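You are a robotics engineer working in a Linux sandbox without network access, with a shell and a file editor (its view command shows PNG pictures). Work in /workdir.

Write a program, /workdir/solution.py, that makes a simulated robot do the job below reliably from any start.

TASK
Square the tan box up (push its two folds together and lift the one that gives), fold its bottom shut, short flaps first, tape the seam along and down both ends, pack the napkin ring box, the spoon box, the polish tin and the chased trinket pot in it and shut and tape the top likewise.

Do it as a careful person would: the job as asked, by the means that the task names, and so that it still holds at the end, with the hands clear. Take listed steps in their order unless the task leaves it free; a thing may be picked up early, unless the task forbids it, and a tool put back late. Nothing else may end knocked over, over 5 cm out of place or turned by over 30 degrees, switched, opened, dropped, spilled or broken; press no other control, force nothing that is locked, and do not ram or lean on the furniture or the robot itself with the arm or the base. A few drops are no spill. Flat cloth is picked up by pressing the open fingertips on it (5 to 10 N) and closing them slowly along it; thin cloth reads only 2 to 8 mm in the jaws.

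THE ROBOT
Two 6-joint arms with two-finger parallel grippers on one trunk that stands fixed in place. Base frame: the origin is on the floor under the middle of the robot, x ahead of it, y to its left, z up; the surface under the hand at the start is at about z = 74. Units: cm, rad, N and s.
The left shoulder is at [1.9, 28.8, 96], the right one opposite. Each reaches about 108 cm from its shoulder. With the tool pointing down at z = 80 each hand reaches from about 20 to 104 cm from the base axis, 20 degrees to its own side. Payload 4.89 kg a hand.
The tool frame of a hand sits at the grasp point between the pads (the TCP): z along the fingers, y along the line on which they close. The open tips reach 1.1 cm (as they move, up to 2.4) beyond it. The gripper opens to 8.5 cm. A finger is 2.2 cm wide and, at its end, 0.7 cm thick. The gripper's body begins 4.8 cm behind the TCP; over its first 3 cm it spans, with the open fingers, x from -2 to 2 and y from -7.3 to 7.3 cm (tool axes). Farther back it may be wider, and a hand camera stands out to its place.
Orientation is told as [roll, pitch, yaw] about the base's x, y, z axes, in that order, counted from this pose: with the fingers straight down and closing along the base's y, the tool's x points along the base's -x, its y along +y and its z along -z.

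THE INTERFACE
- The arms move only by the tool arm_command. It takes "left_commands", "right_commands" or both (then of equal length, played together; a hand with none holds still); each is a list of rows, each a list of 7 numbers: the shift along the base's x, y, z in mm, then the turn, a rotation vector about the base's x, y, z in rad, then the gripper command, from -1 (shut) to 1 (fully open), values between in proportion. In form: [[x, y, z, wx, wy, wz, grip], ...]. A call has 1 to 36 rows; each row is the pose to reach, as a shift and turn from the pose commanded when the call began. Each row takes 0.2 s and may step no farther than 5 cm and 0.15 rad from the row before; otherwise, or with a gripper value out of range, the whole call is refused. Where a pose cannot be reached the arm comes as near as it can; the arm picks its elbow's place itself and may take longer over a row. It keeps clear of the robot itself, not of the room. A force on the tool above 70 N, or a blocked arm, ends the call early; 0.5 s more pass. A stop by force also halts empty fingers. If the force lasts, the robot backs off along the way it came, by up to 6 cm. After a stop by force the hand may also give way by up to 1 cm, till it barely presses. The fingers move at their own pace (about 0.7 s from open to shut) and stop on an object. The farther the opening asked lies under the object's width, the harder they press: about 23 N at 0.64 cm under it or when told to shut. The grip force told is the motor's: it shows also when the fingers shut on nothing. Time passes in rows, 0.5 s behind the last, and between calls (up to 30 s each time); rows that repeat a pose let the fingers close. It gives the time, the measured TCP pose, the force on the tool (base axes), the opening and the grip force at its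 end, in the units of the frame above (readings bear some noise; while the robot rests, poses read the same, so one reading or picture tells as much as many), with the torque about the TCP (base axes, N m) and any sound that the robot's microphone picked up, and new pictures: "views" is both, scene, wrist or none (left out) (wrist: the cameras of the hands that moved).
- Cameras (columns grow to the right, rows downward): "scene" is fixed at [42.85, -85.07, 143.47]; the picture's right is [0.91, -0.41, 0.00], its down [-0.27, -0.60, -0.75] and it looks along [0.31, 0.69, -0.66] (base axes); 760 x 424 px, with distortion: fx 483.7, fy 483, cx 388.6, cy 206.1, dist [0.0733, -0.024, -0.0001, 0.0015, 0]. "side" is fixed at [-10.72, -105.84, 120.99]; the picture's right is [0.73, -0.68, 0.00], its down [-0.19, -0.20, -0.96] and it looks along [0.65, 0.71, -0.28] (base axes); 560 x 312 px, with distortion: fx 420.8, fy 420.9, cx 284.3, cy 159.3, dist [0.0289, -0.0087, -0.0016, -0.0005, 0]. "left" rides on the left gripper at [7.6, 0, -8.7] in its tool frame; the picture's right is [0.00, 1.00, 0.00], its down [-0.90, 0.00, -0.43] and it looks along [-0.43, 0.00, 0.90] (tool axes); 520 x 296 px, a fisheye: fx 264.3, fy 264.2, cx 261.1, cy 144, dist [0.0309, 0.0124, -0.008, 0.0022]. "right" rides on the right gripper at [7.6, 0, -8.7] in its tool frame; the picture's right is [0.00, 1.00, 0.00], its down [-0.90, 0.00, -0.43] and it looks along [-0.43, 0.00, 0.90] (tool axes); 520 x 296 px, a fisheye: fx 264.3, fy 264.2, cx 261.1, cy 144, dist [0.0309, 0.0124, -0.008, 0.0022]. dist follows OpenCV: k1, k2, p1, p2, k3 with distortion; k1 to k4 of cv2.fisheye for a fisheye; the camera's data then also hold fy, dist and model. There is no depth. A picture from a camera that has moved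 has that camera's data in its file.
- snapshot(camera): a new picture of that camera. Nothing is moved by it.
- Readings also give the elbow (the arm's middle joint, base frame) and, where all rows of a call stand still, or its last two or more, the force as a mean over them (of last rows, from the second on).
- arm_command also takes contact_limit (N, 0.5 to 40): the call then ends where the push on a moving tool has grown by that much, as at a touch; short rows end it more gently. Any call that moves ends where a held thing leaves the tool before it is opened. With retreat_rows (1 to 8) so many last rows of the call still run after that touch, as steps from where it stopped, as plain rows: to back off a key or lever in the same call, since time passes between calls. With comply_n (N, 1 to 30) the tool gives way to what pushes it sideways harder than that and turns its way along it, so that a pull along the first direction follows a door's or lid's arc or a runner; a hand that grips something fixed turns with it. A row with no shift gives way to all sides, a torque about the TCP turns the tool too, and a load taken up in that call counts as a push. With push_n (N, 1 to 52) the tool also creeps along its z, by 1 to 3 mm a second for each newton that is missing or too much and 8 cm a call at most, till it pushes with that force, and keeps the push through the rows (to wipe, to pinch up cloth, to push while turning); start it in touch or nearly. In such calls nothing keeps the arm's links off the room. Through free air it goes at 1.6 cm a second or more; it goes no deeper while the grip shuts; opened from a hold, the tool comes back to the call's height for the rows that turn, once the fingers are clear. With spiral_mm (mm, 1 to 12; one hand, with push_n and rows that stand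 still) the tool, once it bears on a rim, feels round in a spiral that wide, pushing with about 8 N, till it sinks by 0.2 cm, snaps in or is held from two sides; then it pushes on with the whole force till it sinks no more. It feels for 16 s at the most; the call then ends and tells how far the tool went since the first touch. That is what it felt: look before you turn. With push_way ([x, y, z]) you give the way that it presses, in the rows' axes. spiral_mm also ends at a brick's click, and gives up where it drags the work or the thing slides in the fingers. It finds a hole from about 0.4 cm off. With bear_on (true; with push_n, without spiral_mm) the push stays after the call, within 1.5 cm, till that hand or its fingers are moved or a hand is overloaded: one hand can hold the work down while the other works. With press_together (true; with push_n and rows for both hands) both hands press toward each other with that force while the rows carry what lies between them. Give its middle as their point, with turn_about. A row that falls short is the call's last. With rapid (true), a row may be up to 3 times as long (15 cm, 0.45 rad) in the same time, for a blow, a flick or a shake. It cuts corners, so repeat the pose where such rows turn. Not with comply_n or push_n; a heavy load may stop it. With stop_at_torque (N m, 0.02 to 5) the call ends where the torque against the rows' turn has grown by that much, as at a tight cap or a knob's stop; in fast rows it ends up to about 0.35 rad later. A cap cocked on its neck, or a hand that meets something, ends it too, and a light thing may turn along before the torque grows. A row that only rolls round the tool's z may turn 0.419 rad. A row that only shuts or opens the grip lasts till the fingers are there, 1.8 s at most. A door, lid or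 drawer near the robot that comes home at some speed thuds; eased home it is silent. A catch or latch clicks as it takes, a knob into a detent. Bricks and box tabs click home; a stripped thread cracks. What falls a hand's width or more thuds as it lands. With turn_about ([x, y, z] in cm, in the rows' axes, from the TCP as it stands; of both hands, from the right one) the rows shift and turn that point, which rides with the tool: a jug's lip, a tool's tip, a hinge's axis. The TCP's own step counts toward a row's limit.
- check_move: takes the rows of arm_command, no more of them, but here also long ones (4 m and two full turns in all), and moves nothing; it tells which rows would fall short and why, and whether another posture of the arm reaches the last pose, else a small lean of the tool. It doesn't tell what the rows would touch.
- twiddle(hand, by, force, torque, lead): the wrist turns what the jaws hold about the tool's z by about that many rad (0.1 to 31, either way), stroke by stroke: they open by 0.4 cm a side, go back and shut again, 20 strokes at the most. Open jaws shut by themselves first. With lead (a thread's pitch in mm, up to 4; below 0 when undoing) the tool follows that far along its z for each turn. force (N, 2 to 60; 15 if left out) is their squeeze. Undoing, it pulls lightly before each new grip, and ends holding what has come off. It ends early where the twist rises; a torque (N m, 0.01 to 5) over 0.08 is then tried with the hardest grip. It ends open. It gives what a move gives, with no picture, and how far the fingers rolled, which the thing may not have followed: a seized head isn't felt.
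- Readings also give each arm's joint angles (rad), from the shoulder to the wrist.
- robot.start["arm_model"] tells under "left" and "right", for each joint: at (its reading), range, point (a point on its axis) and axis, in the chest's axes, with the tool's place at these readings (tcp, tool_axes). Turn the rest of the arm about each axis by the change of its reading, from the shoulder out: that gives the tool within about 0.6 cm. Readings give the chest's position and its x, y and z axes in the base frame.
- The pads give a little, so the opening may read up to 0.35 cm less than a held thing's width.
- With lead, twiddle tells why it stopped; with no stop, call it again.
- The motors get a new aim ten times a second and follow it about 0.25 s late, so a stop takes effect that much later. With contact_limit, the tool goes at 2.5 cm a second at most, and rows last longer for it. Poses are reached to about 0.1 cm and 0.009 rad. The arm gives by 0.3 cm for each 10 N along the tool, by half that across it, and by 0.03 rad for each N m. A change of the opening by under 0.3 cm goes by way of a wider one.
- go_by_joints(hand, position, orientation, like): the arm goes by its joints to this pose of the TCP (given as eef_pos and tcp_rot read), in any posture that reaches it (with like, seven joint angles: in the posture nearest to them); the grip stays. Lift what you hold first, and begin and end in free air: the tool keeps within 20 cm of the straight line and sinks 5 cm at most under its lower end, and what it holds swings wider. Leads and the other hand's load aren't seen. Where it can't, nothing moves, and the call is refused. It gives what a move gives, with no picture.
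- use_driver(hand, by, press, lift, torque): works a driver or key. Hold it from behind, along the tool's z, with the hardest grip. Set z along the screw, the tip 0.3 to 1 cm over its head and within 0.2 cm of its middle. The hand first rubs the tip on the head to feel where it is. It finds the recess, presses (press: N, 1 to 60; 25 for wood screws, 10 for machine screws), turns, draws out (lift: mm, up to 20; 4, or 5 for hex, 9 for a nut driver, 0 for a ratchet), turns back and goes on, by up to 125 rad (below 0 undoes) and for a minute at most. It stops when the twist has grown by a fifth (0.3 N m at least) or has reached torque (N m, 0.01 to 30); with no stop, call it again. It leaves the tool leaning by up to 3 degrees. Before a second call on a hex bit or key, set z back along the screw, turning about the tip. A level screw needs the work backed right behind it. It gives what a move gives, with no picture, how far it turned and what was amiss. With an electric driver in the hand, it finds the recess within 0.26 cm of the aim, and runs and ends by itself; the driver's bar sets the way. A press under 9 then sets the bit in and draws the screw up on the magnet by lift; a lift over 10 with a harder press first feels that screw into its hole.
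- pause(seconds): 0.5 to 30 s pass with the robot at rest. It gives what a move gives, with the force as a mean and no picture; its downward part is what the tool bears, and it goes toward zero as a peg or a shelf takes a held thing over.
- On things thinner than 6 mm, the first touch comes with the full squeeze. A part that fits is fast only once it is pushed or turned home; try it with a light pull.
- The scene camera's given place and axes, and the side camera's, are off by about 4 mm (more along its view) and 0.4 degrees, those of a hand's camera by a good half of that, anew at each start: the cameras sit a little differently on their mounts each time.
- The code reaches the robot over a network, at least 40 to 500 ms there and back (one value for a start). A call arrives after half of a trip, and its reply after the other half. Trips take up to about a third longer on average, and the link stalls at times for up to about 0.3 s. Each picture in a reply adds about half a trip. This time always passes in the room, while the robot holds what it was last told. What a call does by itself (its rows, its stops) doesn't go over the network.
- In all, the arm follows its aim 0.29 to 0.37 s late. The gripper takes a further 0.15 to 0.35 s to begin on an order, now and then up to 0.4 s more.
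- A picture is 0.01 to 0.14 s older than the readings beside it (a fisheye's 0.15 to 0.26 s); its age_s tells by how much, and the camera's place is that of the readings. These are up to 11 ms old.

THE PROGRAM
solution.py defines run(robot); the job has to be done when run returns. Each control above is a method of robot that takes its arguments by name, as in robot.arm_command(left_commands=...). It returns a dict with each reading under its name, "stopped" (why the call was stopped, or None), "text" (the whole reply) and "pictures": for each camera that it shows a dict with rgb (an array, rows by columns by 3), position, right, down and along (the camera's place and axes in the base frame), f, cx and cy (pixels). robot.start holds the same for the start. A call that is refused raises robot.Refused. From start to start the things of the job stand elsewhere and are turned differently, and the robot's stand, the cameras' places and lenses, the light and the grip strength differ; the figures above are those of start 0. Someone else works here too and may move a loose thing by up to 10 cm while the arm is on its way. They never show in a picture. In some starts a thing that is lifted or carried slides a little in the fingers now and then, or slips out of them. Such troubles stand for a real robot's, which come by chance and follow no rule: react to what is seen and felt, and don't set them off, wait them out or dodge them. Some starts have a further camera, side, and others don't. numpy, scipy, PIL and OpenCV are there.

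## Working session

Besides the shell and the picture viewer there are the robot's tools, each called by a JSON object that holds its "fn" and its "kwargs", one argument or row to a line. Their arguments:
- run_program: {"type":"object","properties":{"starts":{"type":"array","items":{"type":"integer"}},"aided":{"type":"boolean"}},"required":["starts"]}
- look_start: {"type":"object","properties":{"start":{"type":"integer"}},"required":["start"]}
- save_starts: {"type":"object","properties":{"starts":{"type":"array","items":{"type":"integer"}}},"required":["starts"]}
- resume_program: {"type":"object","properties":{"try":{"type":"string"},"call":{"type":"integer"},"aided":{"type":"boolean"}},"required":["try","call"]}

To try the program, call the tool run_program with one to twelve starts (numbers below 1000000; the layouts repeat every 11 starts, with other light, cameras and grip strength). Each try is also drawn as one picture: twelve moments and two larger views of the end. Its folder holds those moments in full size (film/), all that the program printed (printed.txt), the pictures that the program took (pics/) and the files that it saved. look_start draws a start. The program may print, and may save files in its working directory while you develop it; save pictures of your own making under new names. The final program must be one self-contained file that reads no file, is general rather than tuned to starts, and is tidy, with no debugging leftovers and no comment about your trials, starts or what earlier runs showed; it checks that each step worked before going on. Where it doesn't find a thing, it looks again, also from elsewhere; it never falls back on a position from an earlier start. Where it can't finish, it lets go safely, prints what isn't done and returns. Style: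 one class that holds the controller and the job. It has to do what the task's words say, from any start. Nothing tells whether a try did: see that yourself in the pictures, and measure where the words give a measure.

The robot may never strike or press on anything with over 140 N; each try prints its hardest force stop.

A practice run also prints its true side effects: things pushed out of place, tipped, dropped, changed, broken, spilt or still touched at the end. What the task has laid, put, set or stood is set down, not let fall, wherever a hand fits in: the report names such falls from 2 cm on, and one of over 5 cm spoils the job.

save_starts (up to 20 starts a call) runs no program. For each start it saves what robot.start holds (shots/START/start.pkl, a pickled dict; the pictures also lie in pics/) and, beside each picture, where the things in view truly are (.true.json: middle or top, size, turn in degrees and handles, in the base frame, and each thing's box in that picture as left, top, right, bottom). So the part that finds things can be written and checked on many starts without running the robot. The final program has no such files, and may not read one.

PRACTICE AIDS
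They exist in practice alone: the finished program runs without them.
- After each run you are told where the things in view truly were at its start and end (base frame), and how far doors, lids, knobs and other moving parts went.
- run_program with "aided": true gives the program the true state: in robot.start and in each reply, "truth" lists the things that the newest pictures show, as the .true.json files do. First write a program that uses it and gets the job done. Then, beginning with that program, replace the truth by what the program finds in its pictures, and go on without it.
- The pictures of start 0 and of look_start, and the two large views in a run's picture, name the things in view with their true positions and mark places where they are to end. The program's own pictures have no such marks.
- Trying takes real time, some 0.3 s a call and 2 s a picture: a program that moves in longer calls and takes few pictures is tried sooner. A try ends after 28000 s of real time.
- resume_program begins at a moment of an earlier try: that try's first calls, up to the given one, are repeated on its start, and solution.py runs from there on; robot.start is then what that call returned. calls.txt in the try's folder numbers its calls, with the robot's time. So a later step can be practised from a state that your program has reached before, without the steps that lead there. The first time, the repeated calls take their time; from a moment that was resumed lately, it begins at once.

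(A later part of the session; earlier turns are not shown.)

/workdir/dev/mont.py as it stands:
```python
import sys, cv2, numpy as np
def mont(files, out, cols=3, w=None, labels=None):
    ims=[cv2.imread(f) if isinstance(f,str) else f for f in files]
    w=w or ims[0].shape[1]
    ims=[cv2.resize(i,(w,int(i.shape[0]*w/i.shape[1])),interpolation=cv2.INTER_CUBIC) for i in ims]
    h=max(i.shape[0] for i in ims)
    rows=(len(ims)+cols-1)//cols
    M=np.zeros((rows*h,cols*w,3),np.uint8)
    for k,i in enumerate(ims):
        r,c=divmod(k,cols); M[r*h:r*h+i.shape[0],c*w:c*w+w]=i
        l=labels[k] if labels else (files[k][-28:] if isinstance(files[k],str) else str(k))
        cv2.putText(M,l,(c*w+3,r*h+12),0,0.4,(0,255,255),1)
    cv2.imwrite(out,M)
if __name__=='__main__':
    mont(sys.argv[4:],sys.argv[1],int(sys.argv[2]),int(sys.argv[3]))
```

View /workdir/dev/m.png

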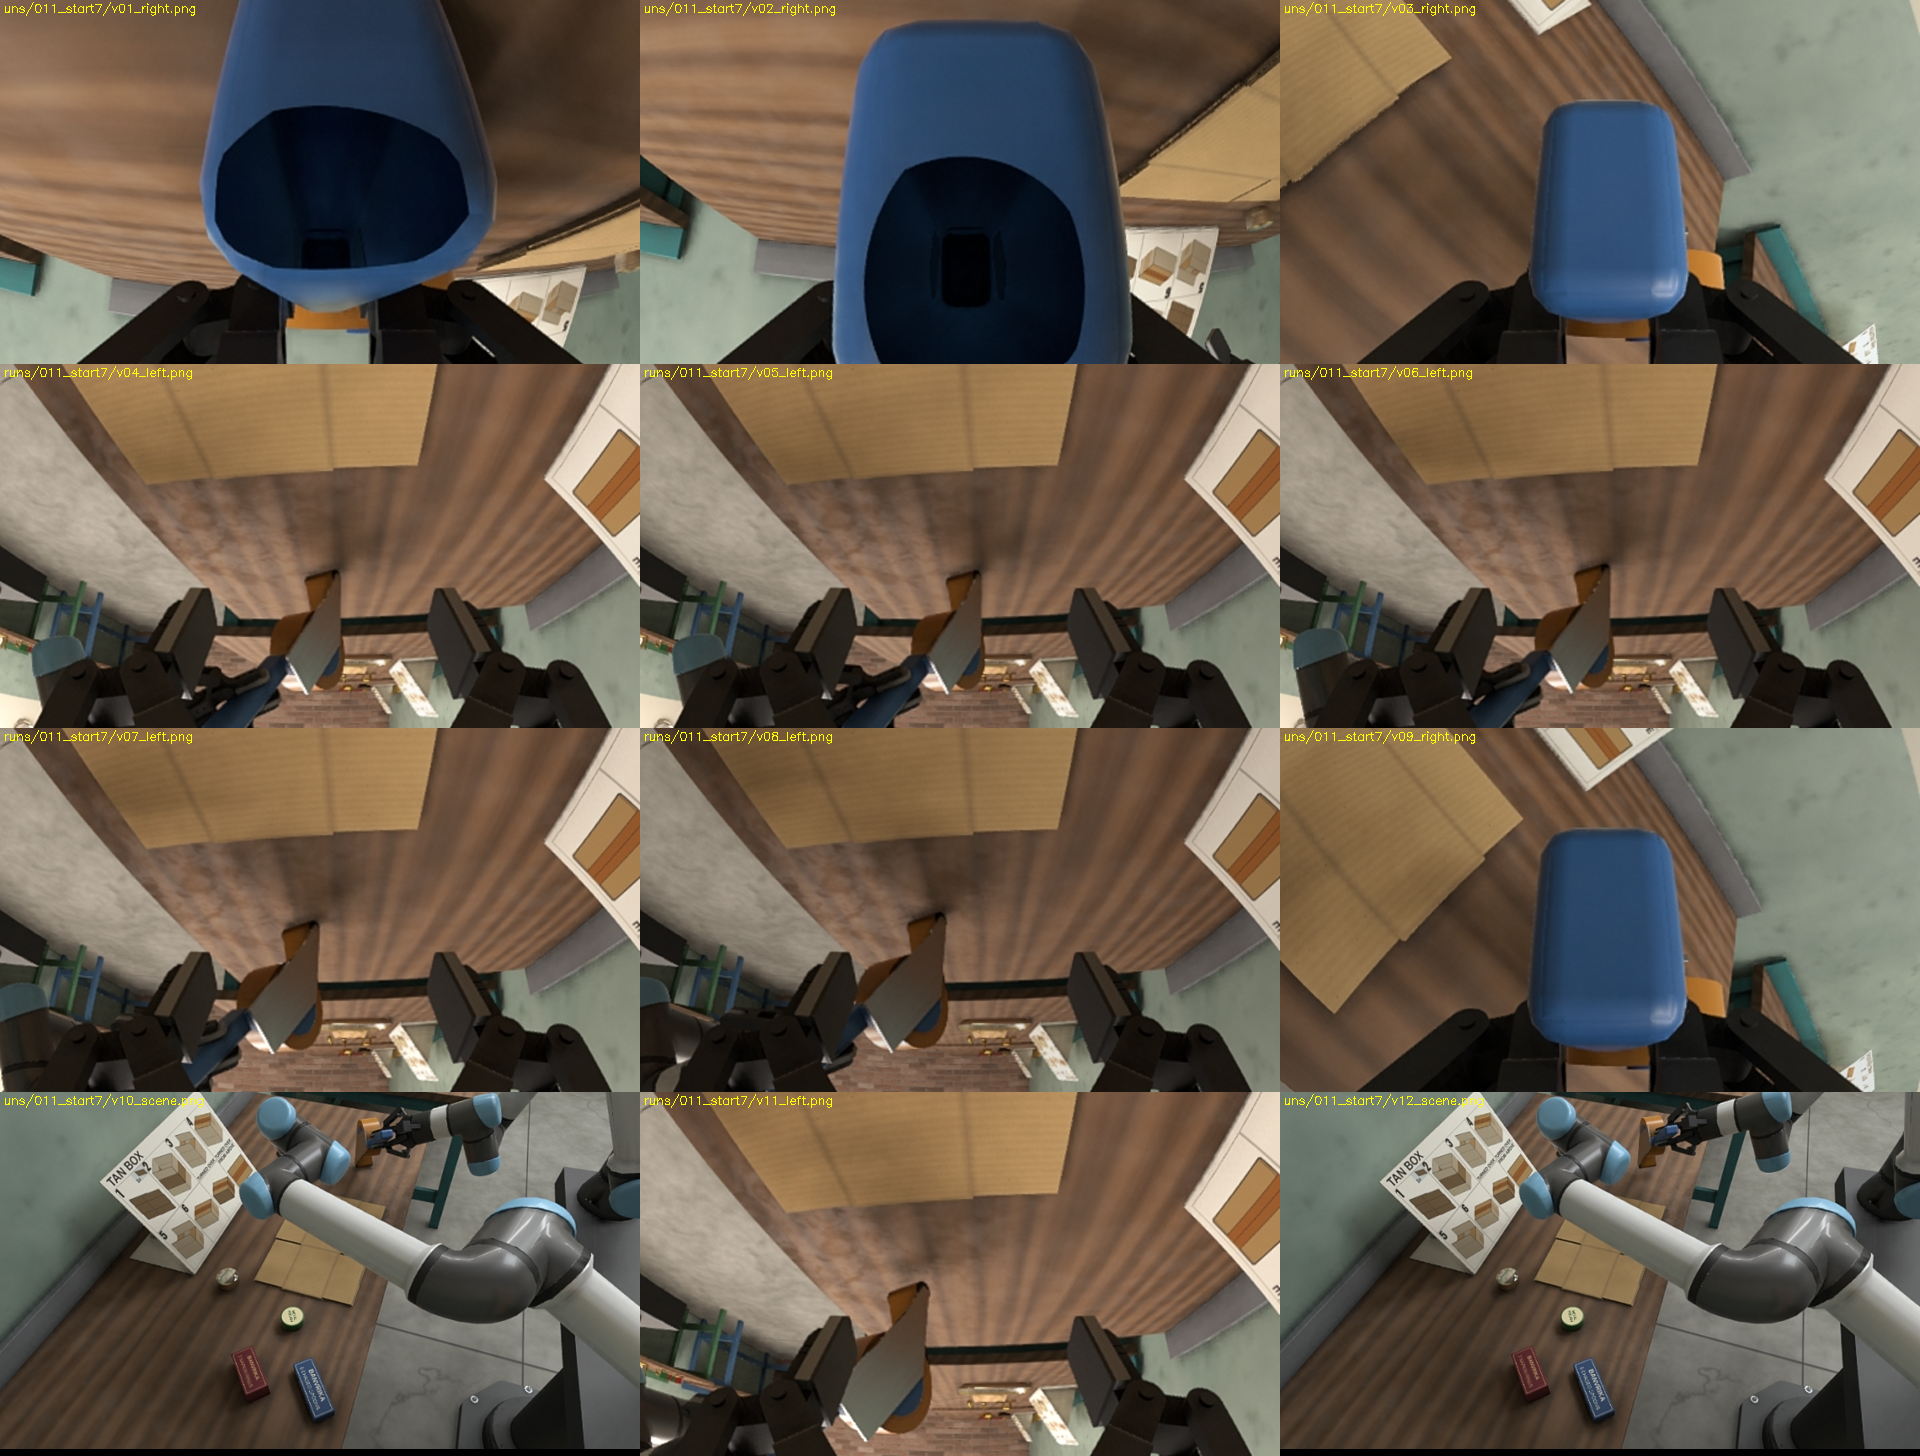

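```bash
cd /workdir && ls && ls runs && cat lib.py && cat solution.py && cat dev/dry.py dev/last.sh
```

```text
__pycache__
dev
lib.py
pics
runs
shots
solution.py
start0
002_start7
003_start7
004_start7
005_start7
006_start7
007_start7
008_start7
009_start7
010_start7
011_start7
import numpy as np, cv2, json, pickle, time, os
from scipy.spatial.transform import Rotation as Rot
R0=np.diag([-1.,1.,-1.])
def A(*v): return np.array(v,float)
def unit(v):
    v=np.asarray(v,float); return v/np.linalg.norm(v)
def rot(axis,deg): return Rot.from_rotvec(unit(axis)*np.radians(deg)).as_matrix()
X,Y,Z=np.eye(3)
def frame(z,x=None,y=None):
    z=unit(z)
    if x is not None:
        x=unit(np.asarray(x,float)-z*np.dot(x,z)); y=np.cross(z,x)
    else:
        y=unit(np.asarray(y,float)-z*np.dot(y,z)); x=np.cross(y,z)
    return np.column_stack([x,y,z])
def down(yaw=0): return rot(Z,yaw)@R0
np.set_printoptions(precision=2,suppress=True,linewidth=200)
class Dev:
    def __init__(s,robot):
        s.robot=robot; s.last=robot.start; s.p={}; s.R={}; s.g={}
        for h in('left','right'):
            s.sync(h); s.g[h]=s.last[h+'_finger_gap'] if s.last[h+'_grip_force']<1 else 0
        s.n=0
    def meas(s,h): return np.array(s.last[h+'_eef_pos'],float), Rot.from_euler('xyz',s.last[h+'_tcp_rot']).as_matrix()@R0
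    def sync(s,h): s.p[h],s.R[h]=s.meas(h)
    def force(s,h): return np.array(s.last[h+'_wrist_force'])
    def show(s,tag='',hands=('left','right')):
        r=s.last
        if isinstance(s.robot,Fake): return print('.',tag)
        print(f"[{r['time']:.1f}] {tag} ",[l for l in r['text'].split('\n')[1:] if not l.startswith(('left_','right_','chest','left joints','right joints','stopped in'))])
        for h in hands:
            p,R=s.meas(h)
            print('   ',h[0],p,'err %.2f %.1f'%(np.linalg.norm(p-s.p[h]),np.degrees(Rot.from_matrix(R@s.R[h].T).magnitude())),'F',r.get(h+'_mean force',r[h+'_wrist_force']),'T',r[h+'_ft_torque'],'gap',r[h+'_finger_gap'],r[h+'_grip_force'])
    def path(s,ways,step=4.5,turn=0.14,hold=0,**kw):
        """ways: list of dict hand->(p,R,g) with None for unchanged"""
        hands=[h for h in('left','right') if any(h in w for w in ways)]
        cur={h:(s.p[h],s.R[h],s.g[h]) for h in hands}; seq=[]
        for w in ways:
            nxt=dict(cur); n=1
            for h in hands:
                if h in w:
                    t=list(w[h])+[None]*3
                    nxt[h]=tuple(cur[h][i] if t[i] is None else (np.asarray(t[i],float) if i<2 else t[i]) for i in range(3))
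                n=max(n,np.linalg.norm(nxt[h][0]-cur[h][0])/w.get('step',step),Rot.from_matrix(nxt[h][1]@cur[h][1].T).magnitude()/w.get('turn',turn))
            n=int(np.ceil(n-1e-6))
            for k in range(1,n+1):
                u=k/n
                seq.append({h:(cur[h][0]+(nxt[h][0]-cur[h][0])*u,Rot.from_rotvec(Rot.from_matrix(nxt[h][1]@cur[h][1].T).as_rotvec()*u).as_matrix()@cur[h][1],nxt[h][2]) for h in hands})
            cur=nxt
        seq+=[seq[-1]]*hold
        views=kw.pop('views',None)
        worst={}
        for q in seq:
            for k,v in clear({h:q.get(h,(s.p[h],s.R[h],s.g[h])) for h in s.p}).items(): worst[k]=min(v,worst.get(k,99))
        bad={k:round(float(v),2) for k,v in worst.items() if v<(.05 if 'lim' in k else 1.5)}
        if bad: print('   WARN',bad,{h:(seq[-1][h][0],ik(h,*seq[-1][h][:2])) for h in hands})
        while seq:
            part,seq=seq[:36],seq[36:]
            args={h+'_commands':[[*map(float,(q[h][0]-s.p[h])*10),*map(float,Rot.from_matrix(q[h][1]@s.R[h].T).as_rotvec()),float(np.clip(q[h][2]/4.25-1,-1,1))] for q in part] for h in hands}
            if views and not seq: args['views']=views
            s.last=s.robot.arm_command(**args,**kw)
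            for h in hands: s.p[h],s.R[h],s.g[h]=part[-1][h]
            if s.last['stopped'] or 'push_n' in kw or 'comply_n' in kw:
                if s.last['stopped']: print('STOP',s.last['stopped'][:90])

                for h in hands: s.sync(h)
                if s.last['stopped'] and 'held thing left' in s.last['stopped']:
                    k=int(s.last['stopped'].split('row ')[1].split()[0])
                    return s.path([dict(q) for q in part[max(k-1,0):]+seq],**kw)
                if s.last['stopped']: break
        return s.last
    def move(s,h,p=None,R=None,g=None,**kw): return s.path([{h:(p,R,g)}],**kw)
    def both(s,l,r,**kw): return s.path([{'left':l,'right':r}],**kw)
    def joints(s,h,p,R,like=None):
        kw={} if like is None else {'like':list(map(float,like))}
        s.last=s.robot.go_by_joints(hand=h,position=list(map(float,p)),orientation=list(map(float,Rot.from_matrix(R@R0).as_euler('xyz'))),**kw); s.sync(h)
    def snap(s,cam,name=None):
        if isinstance(s.robot,Fake): s.truth={}; return
        r=s.robot.snapshot(camera=cam); pic=r['pictures'][cam]
        s.n+=1; name=f'v{s.n:02d}_{name or cam}'
        cv2.imwrite(name+'.png',pic['rgb'][:,:,::-1]); pickle.dump(r,open(name+'.pkl','wb'))
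        s.truth={t['name']:t for t in (r.get('truth') or [])} if not isinstance(r.get('truth'),dict) else {t['name']:t for t in r['truth'].get('things',[])}
        return pic
    def campose(s,eye,target,upish):
        along=unit(np.asarray(target,float)-eye)
        dn=-unit(np.asarray(upish,float)-along*np.dot(upish,along)); right=np.cross(dn,along)
        C=np.column_stack([right,dn,along]); T=np.column_stack([[0,1,0],unit([-.9028,0,-.43]),unit([-.43,0,.9028])])
        R=C@T.T
        return np.asarray(eye,float)-R@A(7.6,0,-8.7),R
MIR=np.diag([1.,-1.,1.])
def ik(h,p,R,flip=False,full=False):
    p=np.asarray(p,float)
    if h=='left': p=MIR@p; R=MIR@R@MIR
    t=R[:,2]; B=A(6,-42,96); w=p-24.2*t-B
    r=np.hypot(w[0],w[1])
    if r<13.5: return None
    q0=np.arctan2(w[1],w[0])-np.arcsin(13.4/r)
    e=A(np.cos(q0),np.sin(q0),0); n=A(-e[1],e[0],0)
    q5=np.arccos(np.clip(t@n,-1,1))*(-1 if flip else 1)
    t0=(t-n*np.cos(q5))/np.sin(q5)
    phi=np.arctan2(-t0@e,-t0[2]); l=np.cos(phi)*e-np.sin(phi)*Z
    a,b=(w-10*l)@e,(w-10*l)[2]
    c=(a*a+b*b-42.5**2-39.2**2)/(2*42.5*39.2)
    if abs(c)>1: return None
    q3=np.arccos(c); q1=np.arctan2(a,b)-np.arctan2(39.2*np.sin(q3),42.5+39.2*np.cos(q3))
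    q4=(q1+q3-phi+1.335)%(2*np.pi)-1.335
    q6=np.arctan2(R[:,1]@l,-R[:,0]@l)
    q=A(q0,q1,0,q3,q4,q5,q6)
    if not full: return q
    el=B+42.5*(np.sin(q1)*e+np.cos(q1)*Z); W=B+w
    pts=dict(sh=B+13.8*n,el1=el+13.8*n,el=el+.7*n,w1=W-10*l-12.7*n,w2=W-10*l,w3=W)
    if h=='left': pts={k:MIR@v for k,v in pts.items()}
    return q,pts
def project(pic,P):
    P=np.asarray(P,float); d=P-np.asarray(pic['position'])
    x,y,z=d@np.asarray(pic['right']),d@np.asarray(pic['down']),d@np.asarray(pic['along'])
    k=pic['dist']
    if pic['model']=='fisheye':
        r=np.hypot(x,y)+1e-12; th=np.arctan2(r,z); t2=th*th
        s=th*(1+t2*(k[0]+t2*(k[1]+t2*(k[2]+t2*k[3]))))/r; u,v=x*s,y*s
    else:
        x,y=x/z,y/z; r2=x*x+y*y; s=1+r2*(k[0]+r2*(k[1]+r2*k[4]))
        u=x*s+2*k[2]*x*y+k[3]*(r2+2*x*x); v=y*s+k[2]*(r2+2*y*y)+2*k[3]*x*y
    return np.stack([pic['f']*u+pic['cx'],pic['fy']*v+pic['cy']],-1)
def ray(pic,uv):
    K=np.array([[pic['f'],0,pic['cx']],[0,pic['fy'],pic['cy']],[0,0,1.]]); uv=np.asarray(uv,float).reshape(-1,1,2)
    n=(cv2.fisheye.undistortPoints if pic['model']=='fisheye' else cv2.undistortPoints)(uv,K,np.asarray(pic['dist'],float)).reshape(-1,2)
    d=n[:,:1]*pic['right']+n[:,1:]*pic['down']+pic['along']
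    return d/np.linalg.norm(d,axis=1,keepdims=True)
def ortho(pic,o,a,b,na,nb):
    i,j=np.meshgrid(np.arange(na),np.arange(nb))
    uv=project(pic,np.asarray(o)+i[...,None]*np.asarray(a)+j[...,None]*np.asarray(b)).astype(np.float32)
    return cv2.remap(pic['rgb'],uv[...,0],uv[...,1],cv2.INTER_CUBIC)
def tr(d):
    T=d.truth
    if not T: return
    print('   TRUTH',{k:(v['centre'],v['yaw'],v['tilt']) for k,v in T.items() if k in('tan box','blue tape gun')},' '.join(k[8:].replace(' flap','').replace(' bottom','B').replace(' top','T').replace(' wall','W')+'=%g'%v['now'] for k,v in sorted(T.items()) if 'now' in v and abs(v['now'])>.5 and 'back wall' not in k))
import builtins
def print(*a,**k):
    if os.path.exists('.link'):
        with open('log.txt','a') as f: builtins.print(*a,file=f,**k)
    else: builtins.print(*a,**k)
def reach(g): return float(np.interp(g,[0,2,4,6,7.5,8.5],[2.42,2.38,2.2,1.87,1.47,1.1]))
def seg(a,b,r):
    n=max(2,int(np.linalg.norm(b-a)/max(r*.6,1))+1); return [(*(a+(b-a)*u),r) for u in np.linspace(0,1,n)]
def spheres(h,p,R,g):
    o=ik(h,p,R,full=True)
    if o is None: return None,None
    q,k=o; t=R[:,2]; l=unit(k['w3']-k['w2']); n=unit(k['w2']-k['w1'])
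    S=seg(k['sh'],k['el1'],5.5)+seg(k['el1'],k['el'],6)+seg(k['el'],k['w1'],4.5)+seg(k['w1']-n*2,k['w2'],4.5)+seg(k['w2']-l*1.5,k['w3'],4.3)+seg(k['w3']-t*2,p-11*t,4)
    T=lambda *v:p+R@A(*v)
    G=[(*T(7.9,0,-9.6),2.0),(*T(-4,0,-10),2)]+seg(T(0,-g/4-3.2,-6.3),T(0,g/4+3.2,-6.3),2)
    return q,np.array(S+G)
LO=A(-2.967,-1.658,-1,.2,-1.152,.2,-3.054);HI=A(2.967,1.955,1,2.862,4.765,2.94,3.054)
def clear(st,edge=56):
    out={};S={}
    for h,(p,R,g) in st.items():
        q,S[h]=spheres(h,p,R,g)
        if q is None: return {h+' reach':-1}
        out[h[0]+'lim']=min((q-LO).min(),(HI-q).min())
        s=S[h]; out[h[0]+'tab']=(np.hypot(np.maximum(edge-s[:,0],0),np.maximum(s[:,2]-74,0))-s[:,3]).min()
    if len(S)==2:
        a,b=S['left'],S['right']; out['arms']=(np.linalg.norm(a[:,None,:3]-b[None,:,:3],axis=2)-a[:,None,3]-b[None,:,3]).min()
    return out
class Fake:
    class Refused(Exception): pass
    def __init__(s,start): s.start=start
    def __getattr__(s,n): return lambda **k:s.start
ROLLER=A(23.5,-3.3,0)
def gripframe(gam,top=False):
    G=rot(Y,-gam)@R0
    return G@rot(Z,180) if top else G
def gunframe(s,lam):
    l=np.radians(lam); u=-np.cos(l)*Z-np.sin(l)*s; v=-np.cos(l)*s+np.sin(l)*Z
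    return np.column_stack([u,v,np.cross(u,v)])
import sys
sys.path.insert(0,'/workdir')
from lib import *
def run(robot):
    t0=time.time()
    d=Dev(robot); h='right'
    G0=rot(Z,10); H=A(70.0,-46.9,76.9); gp=A(3.3,0,0.2); GF=gripframe(40)
    p=H+G0@gp; R=G0@GF
    pl,Rl=d.campose(A(88,-27,88),A(76,-44,77),-Z)
    d.path([{h:(p+Z*10,R,5),'left':(A(75,0,105),)},{h:(p+Z*3,),'left':(A(82,-18,92),rot(Z,-5)@rot(X,-35)@down(-90))},{h:(p,),'step':1}],hold=2); d.show('',[h])
    d.move(h,g=0,hold=5); d.show('',[h]); d.snap(h)
    d.move(h,p+Z*8,step=1,hold=8); d.show('lifted',[h]); d.snap(h); tr(d)
    s=rot(Z,120)@X
    def at(c,lam):
        G=gunframe(s,lam); return {h:(c+G@(gp-ROLLER),G@GF)}
    c=A(79,-52,75.2)
    d.path([{h:(p+Z*16-X*5,)},at(c+Z*8,45),at(c+Z*1.5,45)],hold=6); d.show('above',[h]); d.snap(h); tr(d)
    pl,Rl=d.campose(A(86,-24,90),A(78,-48,78),-Z)
    d.snap('left')
    d.path([at(c-Z*2,45)],step=.3,contact_limit=3); d.show('touch',[h]); 
    d.move(h,d.p[h]-Z*.4,hold=6); d.show('press',[h]); d.snap('left'); tr(d)
    for k in range(3):
        d.move(h,d.p[h]+s*3,step=.5); d.show('roll',[h]); d.move(h,hold=5); d.show('rest',[h]); d.snap('left'); tr(d)
    d.snap(h); d.snap('scene'); print([v for k,v in d.truth.items() if 'tape' in k])
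    d.move(h,d.p[h]+s*3+Z*3,step=.5,hold=5); d.show('up',[h]); d.snap('left'); tr(d); d.snap('scene')
    print(time.time()-t0)
import sys; sys.path.insert(0,'/workdir')
from lib import *
import solution
solution.run(Fake(pickle.load(open('/workdir/shots/7/start.pkl','rb'))))
#!/bin/bash
# usage: last.sh cols width [glob]
d=$(ls -d /workdir/runs/* | tail -1); echo $d; date
python3 /workdir/dev/mont.py /workdir/dev/m.png ${1:-3} ${2:-560} $d/${3:-v*}.png
cat $d/log.txt
```

View /workdir/start0/pics/000_scene.png

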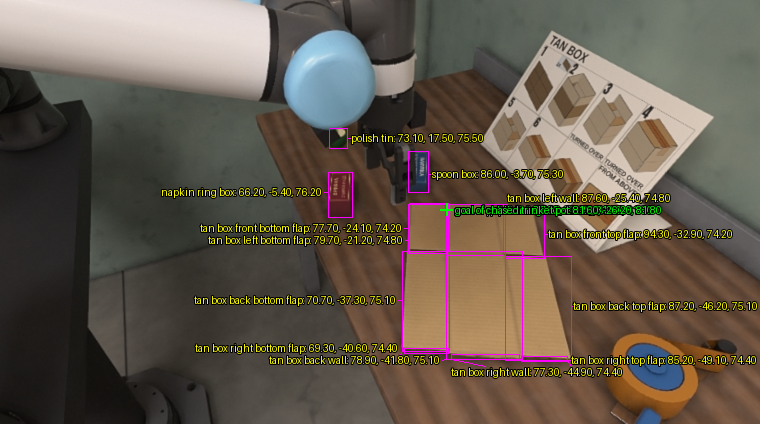

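```bash
cd /workdir && ls runs/011_start7 runs/010_start7 runs/002_start7 dev pics; dev/last.sh 4 400; tail -30 runs/010_start7/log.txt; tail -20 runs/010_start7/calls.txt | cut -c1-200
```

```text
dev:
dry.py
last.sh
m.png
m1.png
m2.png
mont.py

pics:

runs/002_start7:
calls.txt
film
film.png
pics
printed.txt
solution.py
v01_right.pkl
v01_right.png
v02_right.pkl
v02_right.png
v03_right.pkl
v03_right.png
v04_right.pkl
v04_right.png
v05_right.pkl
v05_right.png
v06_right.pkl
v06_right.png

runs/010_start7:
calls.txt
film
film.png
log.txt
pics
printed.txt
solution.py
v01_side.pkl
v01_side.png
v02_side.pkl
v02_side.png
v03_side.pkl
v03_side.png
v04_side.pkl
v04_side.png
v05_left.pkl
v05_left.png
v06_right.pkl
v06_right.png
v07_side.pkl
v07_side.png
v08_side.pkl
v08_side.png
v09_side.pkl
v09_side.png
v10_side.pkl
v10_side.png
v11_side.pkl
v11_side.png
v12_side.pkl
v12_side.png
v13_side.pkl
v13_side.png
v14_side.pkl
v14_side.png
v15_side.pkl
v15_side.png
v16_side.pkl
v16_side.png

runs/011_start7:
calls.txt
film
film.png
log.txt
pics
printed.txt
solution.py
v01_right.pkl
v01_right.png
v02_right.pkl
v02_right.png
v03_right.pkl
v03_right.png
v04_left.pkl
v04_left.png
v05_left.pkl
v05_left.png
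v06_left.pkl
v06_left.png
v07_left.pkl
v07_left.png
v08_left.pkl
v08_left.png
v09_right.pkl
v09_right.png
v10_scene.pkl
v10_scene.png
v11_left.pkl
v11_left.png
v12_scene.pkl
v12_scene.png
/workdir/runs/011_start7
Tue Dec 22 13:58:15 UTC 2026
[6.4]   []
    r [ 73.25 -46.24  77.14] err 0.10 0.3 F [0.0, 0.21, -0.1] T [0.0, 0.01, 0.05] gap 5.03 0.0
[8.9]   []
    r [ 73.25 -46.24  77.15] err 0.10 0.3 F [-0.18, -0.01, 0.19] T [0.04, 0.07, -0.03] gap 2.22 26.6
[13.4] lifted  []
    r [ 73.31 -46.31  85.14] err 0.07 0.1 F [-0.35, 0.01, -4.14] T [-0.14, 0.35, -0.02] gap 2.22 27.1
   TRUTH {'tan box': ([76.5, -2.5, 74.2], -90.0, 0), 'blue tape gun': ([79.0, -43.5, 84.4], 10.0, 6)} leftW=2 rightW=2
[20.5] above  []
    r [ 72.75 -41.68  93.28] err 0.13 0.5 F [-0.22, 0.04, -0.74] T [-0.15, -0.09, 0.0] gap 2.22 27.1
   TRUTH {'tan box': ([76.5, -2.5, 74.2], -90.0, 0), 'blue tape gun': ([76.1, -48.0, 88.7], -61.0, 90)} leftW=2 rightW=2
STOP stopped in row 3 (right hand): the force on the tool changed by as much as was asked; the 
[22.6] touch  []
    r [ 72.74 -41.71  93.25] err 0.00 0.0 F [-1.2, 0.7, 0.1] T [-0.09, -0.12, 0.03] gap 2.22 27.0
[24.9] press  []
    r [ 72.83 -41.76  93.1 ] err 0.27 0.6 F [-0.2, 0.6, 3.51] T [-0.42, -0.36, 0.02] gap 2.22 26.9
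   TRUTH {'tan box': ([76.5, -2.5, 74.2], -90.0, 0), 'blue tape gun': ([76.2, -48.1, 88.6], -61.0, 90)} leftW=2 rightW=2
[27.4] roll  []
    r [ 71.36 -39.2   93.1 ] err 0.29 0.5 F [0.1, 0.0, 1.7] T [-0.55, -0.34, -0.02] gap 2.22 27.4
[29.5] rest  []
    r [ 71.36 -39.18  93.09] err 0.28 0.6 F [0.2, -0.55, 2.11] T [-0.47, -0.31, -0.04] gap 2.22 26.7
   TRUTH {'tan box': ([76.5, -2.5, 74.2], -90.0, 0), 'blue tape gun': ([74.7, -45.6, 88.6], -62.0, 89)} leftW=2 rightW=2
[32.0] roll  []
    r [ 69.86 -36.63  92.97] err 0.21 0.9 F [0.0, -0.4, 2.1] T [-0.62, -0.44, -0.08] gap 2.22 27.2
[34.2] rest  []
    r [ 69.87 -36.62  92.97] err 0.21 0.8 F [0.38, -0.54, 3.22] T [-0.64, -0.48, 0.02] gap 2.22 27.2
   TRUTH {'tan box': ([76.5, -2.5, 74.2], -90.0, 0), 'blue tape gun': ([73.2, -43.0, 88.6], -62.0, 89)} leftW=2 rightW=2
[36.7] roll  []
    r [ 68.35 -34.    93.08] err 0.27 0.5 F [-0.5, -0.5, 2.4] T [-0.49, -0.33, -0.04] gap 2.22 27.1
[38.8] rest  []
    r [ 68.35 -34.01  93.09] err 0.28 0.5 F [0.03, -0.34, 2.1] T [-0.48, -0.29, -0.02] gap 2.22 26.7
   TRUTH {'tan box': ([76.5, -2.5, 74.2], -90.0, 0), 'blue tape gun': ([71.7, -40.4, 88.6], -62.0, 89)} leftW=2 rightW=2
[{'name': 'blue tape gun', 'centre': [71.7, -40.4, 88.6], 'size': [30.7, 12.5, 5.8], 'yaw': -62.0, 'tilt': 89, 'foot_top_z': [73.5, 103.7], 'handles': [[67.9, -33.4, 93.8]]}]
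[43.9] up  []
    r [ 66.89 -31.43  95.85] err 0.19 0.7 F [0.02, -0.01, -4.06] T [0.31, 0.21, -0.01] gap 2.22 27.1
   TRUTH {'tan box': ([76.5, -2.5, 74.2], -90.0, 0), 'blue tape gun': ([70.2, -37.7, 91.2], -62.0, 89)} leftW=2 rightW=2
61.59390687942505
tan box back wall [74.7, -10.1, 87.1] [74.5, -21.1, 87.1] [0.0, 0.0, 1.0]
tan box right top flap [67.0, -21.3, 78.2] [67.0, -21.3, 82.0] [1.0, 0.0, 0.0]
tan box left top flap [66.9, 1.1, 78.2] [66.9, 1.1, 82.0] [-1.0, 0.0, 0.0]
tan box front top flap [59.3, -10.1, 77.8] [59.3, -10.1, 81.6] [0.0, -1.0, 0.0]
[154.5] 45  []
    l [66.74 -1.39 98.83] err 0.20 0.5 F [-0.96, 3.47, 2.28] T [0.0, 0.0, -0.03] gap 0.0 17.0
    r [ 67.05 -19.07  98.85] err 0.23 0.2 F [0.62, -3.42, 1.42] T [-0.03, 0.01, -0.02] gap 0.01 17.3
   TRUTH {'tan box': ([59.2, -10.6, 87.1], -90.0, 90)} leftB=40.9 leftW=89.1 rightB=46.1 rightW=89.1
   TRUTH {'tan box': ([59.2, -10.5, 87.1], -90.0, 90)} leftB=19.2 leftW=88.9 rightB=22.3 rightW=88.9
[162.8] 90  []
    l [66.76 -3.27 95.39] err 0.35 0.4 F [-1.04, 1.41, 4.43] T [0.06, 0.02, -0.01] gap 0.0 16.2
    r [ 67.06 -17.16  95.34] err 0.22 0.2 F [1.71, 1.0, 4.06] T [0.02, -0.04, 0.0] gap 0.01 16.7
   TRUTH {'tan box': ([59.2, -10.4, 87.1], -90.0, 90)} leftB=85.4 leftW=89 rightB=86.7 rightW=89
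   TRUTH {'tan box': ([59.2, -10.4, 87.1], -90.0, 90)} leftB=45.2 leftW=89 rightB=45.8 rightW=89
[171.0] 120  []
    l [66.71 -2.9  93.29] err 0.36 0.4 F [-0.25, -0.65, 4.54] T [0.0, -0.01, 0.05] gap 0.0 17.1
    r [ 67.09 -17.45  93.22] err 0.17 0.3 F [-0.04, 3.17, 2.57] T [0.08, 0.01, 0.02] gap 0.01 17.1
   TRUTH {'tan box': ([59.3, -10.4, 87.1], -90.0, 90)} backT=0.6 leftB=118.6 leftW=88.7 rightB=115.1 rightW=88.7
   TRUTH {'tan box': ([59.3, -10.4, 87.1], -90.0, 90)} leftB=65 leftW=88.6 rightB=63 rightW=88.6
[179.4] 135  []
    l [66.73 -2.3  92.31] err 0.27 0.6 F [-1.01, -2.13, 3.64] T [-0.05, 0.04, 0.01] gap 0.0 17.1
    r [ 67.04 -18.07  92.41] err 0.20 0.3 F [1.58, 3.44, 2.23] T [0.05, 0.0, 0.02] gap 0.01 17.0
   TRUTH {'tan box': ([59.2, -10.3, 87.1], -90.0, 90)} leftB=135.8 leftW=88.6 rightB=129.1 rightW=88.6
   TRUTH {'tan box': ([59.2, -10.3, 87.1], -90.0, 90)} frontT=0.9 leftB=75.8 leftW=88.5 rightB=72.3 rightW=88.5
[187.9] 150  []
    l [66.73 -1.56 91.41] err 0.24 0.5 F [-0.41, -2.42, 3.11] T [-0.06, -0.01, 0.0] gap 0.0 17.4
    r [ 67.16 -18.83  91.32] err 0.18 0.3 F [-0.04, 1.75, 3.33] T [-0.01, -0.03, -0.03] gap 0.01 16.9
   TRUTH {'tan box': ([59.3, -10.3, 87.1], -90.0, 90)} backT=1 leftB=151.8 leftW=88.5 rightB=146.3 rightW=88.5
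   TRUTH {'tan box': ([59.3, -10.3, 87.1], -90.0, 90)} backT=1 leftB=85.9 leftW=88.3 rightB=82.4 rightW=88.3
82.02790832519531
76 154.5 s arm_command
77 154.8 s snapshot
78 158.3 s arm_command
79 158.5 s snapshot
80 162.8 s arm_command
81 163.0 s snapshot
82 166.5 s arm_command
83 166.8 s snapshot
84 171.0 s arm_command
85 171.3 s snapshot
86 174.9 s arm_command
87 175.2 s snapshot
88 179.4 s arm_command
89 179.8 s snapshot
90 183.2 s arm_command
91 183.5 s snapshot
92 187.9 s arm_command
93 188.1 s snapshot
94 191.6 s arm_command
95 191.9 s snapshot
```

View /workdir/dev/m.png

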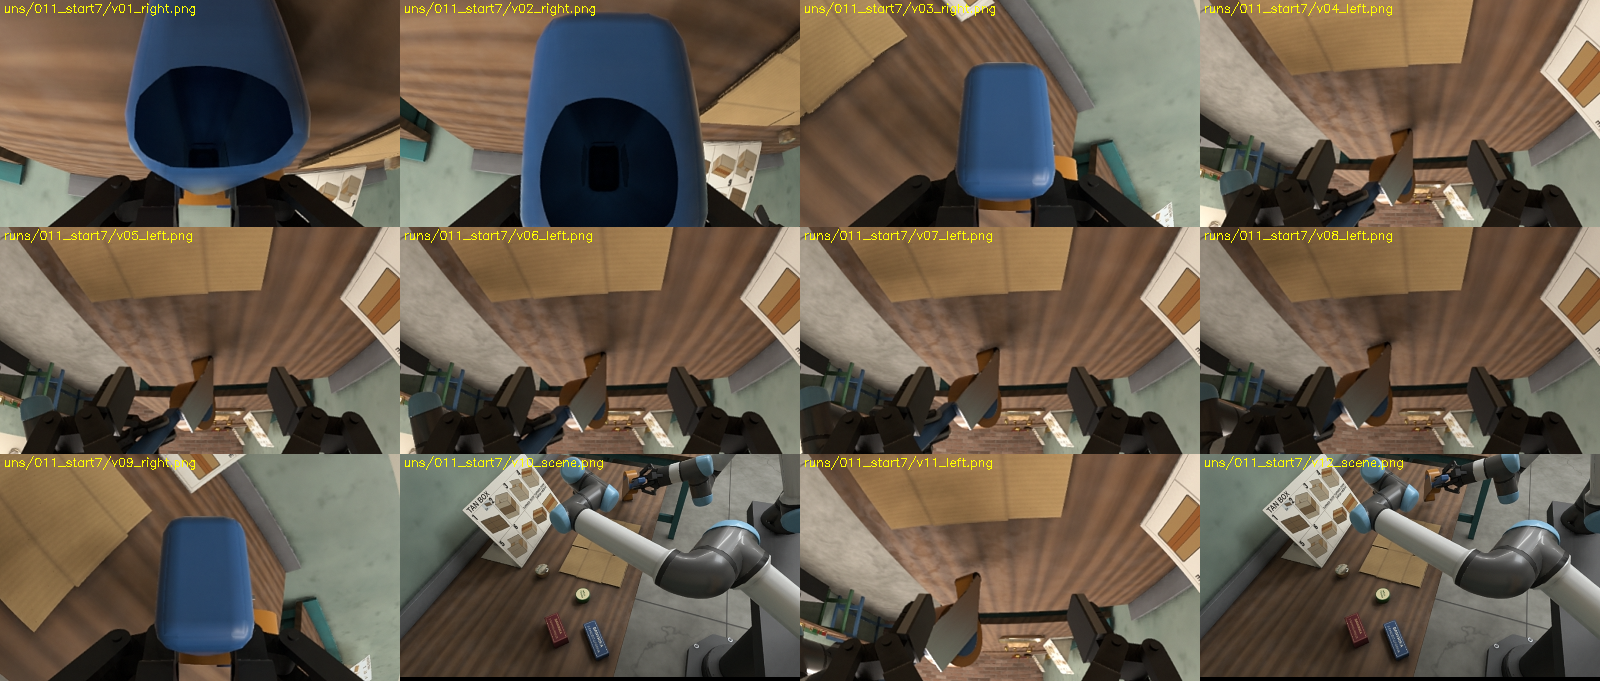

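```bash
cd /workdir && python3 dev/mont.py dev/m.png 2 900 runs/002_start7/v0*.png; cat runs/010_start7/solution.py; cat runs/009_start7/solution.py; ls runs/003_start7
```

```text
import sys
sys.path.insert(0,'/workdir')
from lib import *
def run(robot):
    t0=time.time()
    d=Dev(robot)
    def clamp(c,pitch,half,back=0):
        o={}
        for h,s in(('left',1),('right',-1)):
            P=rot(Y,-pitch); R=P@rot(X,-30*s)@down(-90*s)
            o[h]=(c+Y*s*half+P@Z*back-R@A(-1.1,0,1.87),R,6)
        return o
    c=A(77.1,3.3,81.8)
    d.path([{'left':(A(58,10,98),rot(Y,-50)@R0),'right':(A(76,-25,98),)},clamp(c+Z*14,55,17),clamp(c,55,15),clamp(c,55,12.5)]); d.show()
    d.path([clamp(c,55,11.0)],step=.3,hold=3); d.show(); d.snap('side'); tr(d)
    c2=A(67,-10,87.3)
    W=[clamp(c+Z*3,55,11)]
    for u in np.linspace(0,1,13)[1:]:
        a=u*np.pi/2; cc=c+(c2-c)*u; cc[2]=74+2+7.7*np.cos(a)+13.3*np.sin(a)
        W.append(clamp(cc,55-90*u,11))
    d.path(W,hold=2); d.show(); d.snap('side'); tr(d)
    d.path([clamp(c2,-35,11)],step=.4,hold=2); d.show()
    d.path([clamp(c2,-35,14)],step=.5); d.show();  d.snap('side'); tr(d)
    d.path([clamp(c2+Z*8,0,16),clamp(c2+Z*20,0,16)]); d.snap('side'); tr(d); d.snap('left'); T=dict(d.truth); d.snap('right'); T.update(d.truth)
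    pv={'left':A(67,1.2,92.4),'right':A(67,-21.2,92.4)}
    for h in pv:
        if f'tan box {h} bottom flap' in T: pv[h]=A(*T[f'tan box {h} bottom flap']['pivot'])
    for k,v in T.items():
        if 'pivot' in v: print(k,v['centre'],v['pivot'],v['axis'])
    def at(a,r):
        o={}
        for h,s in(('left',1),('right',-1)):
            R=rot(X,-20*s)@down(-90*s); b=np.radians(a); S=-Y*s
            dr=S*np.sin(b)+Z*np.cos(b); n=-S*np.cos(b)+Z*np.sin(b)
            o[h]=(pv[h]+r*dr+(.2+1.1*abs(R[:,0]@n))*n-R[:,2]*2.4,R,0)
        return o
    d.path([at(-30,7)])
    prev=-30
    for a,back in((45,0),(90,20),(120,50),(135,60),(150,60)):
        rr=lambda b:np.interp(b,[0,90,135],[5.5,5,4.5])
        d.path([at(b,rr(b)) for b in np.linspace(prev,a,12)[1:]],hold=5); d.show(a); d.snap('side'); tr(d)
        d.path([at(b,rr(b)) for b in np.linspace(a,back,8)[1:]],hold=5); d.snap('side'); tr(d); prev=back
        if a==135 and abs(d.force('left')[2])>10: break
    print(time.time()-t0)
import sys
sys.path.insert(0,'/workdir')
from lib import *
def run(robot):
    t0=time.time()
    d=Dev(robot)
    d.path([{'right':(A(76.6,-6,89),)},{'right':(A(76.6,-20,89),)}],step=1,hold=5); d.snap('side'); tr(d)
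    d.move('left',A(58,0,84),rot(Y,-85)@R0)
    robot.pause(seconds=5); d.snap('side'); tr(d)
    d.move('right',A(76,-30,100))
    for a in (60,90,120,150):
        d.snap('left'); t=d.truth['tan box right bottom flap']; pv=A(*t['pivot']); print(t)
        def at(b):
            r=np.radians(b); tip=pv+5*A(-np.cos(r),np.sin(r),0)+.2*A(-np.sin(r),-np.cos(r),0)
            return tip-X*2.4-Y*(.7 if b<=90 else -.7)
        d.path([{'left':(A(58,at(-10)[1],pv[2]),)},{'left':(at(-10),)}])
        d.path([{'left':(at(b),)} for b in np.linspace(-10,min(a,90),12)[1:]]+([{'left':(pv+A(2.0*np.tan(np.radians(a-90))-2.6,2.7,0),),'step':.6}] if a>90 else []),hold=4); d.show(a,['left']); d.snap('side'); tr(d)
        d.move('left',A(58,*d.p['left'][1:]),step=1,hold=5); d.snap('side'); tr(d)
    print(time.time()-t0)
calls.txt
film
film.png
pics
printed.txt
solution.py
v01_right.pkl
v01_right.png
v02_right.pkl
v02_right.png
v03_right.pkl
v03_right.png
v04_right.pkl
v04_right.png
v05_right.pkl
v05_right.png
v06_right.pkl
v06_right.png
v07_side.pkl
v07_side.png
v08_left.pkl
v08_left.png
v09_right.pkl
v09_right.png
```

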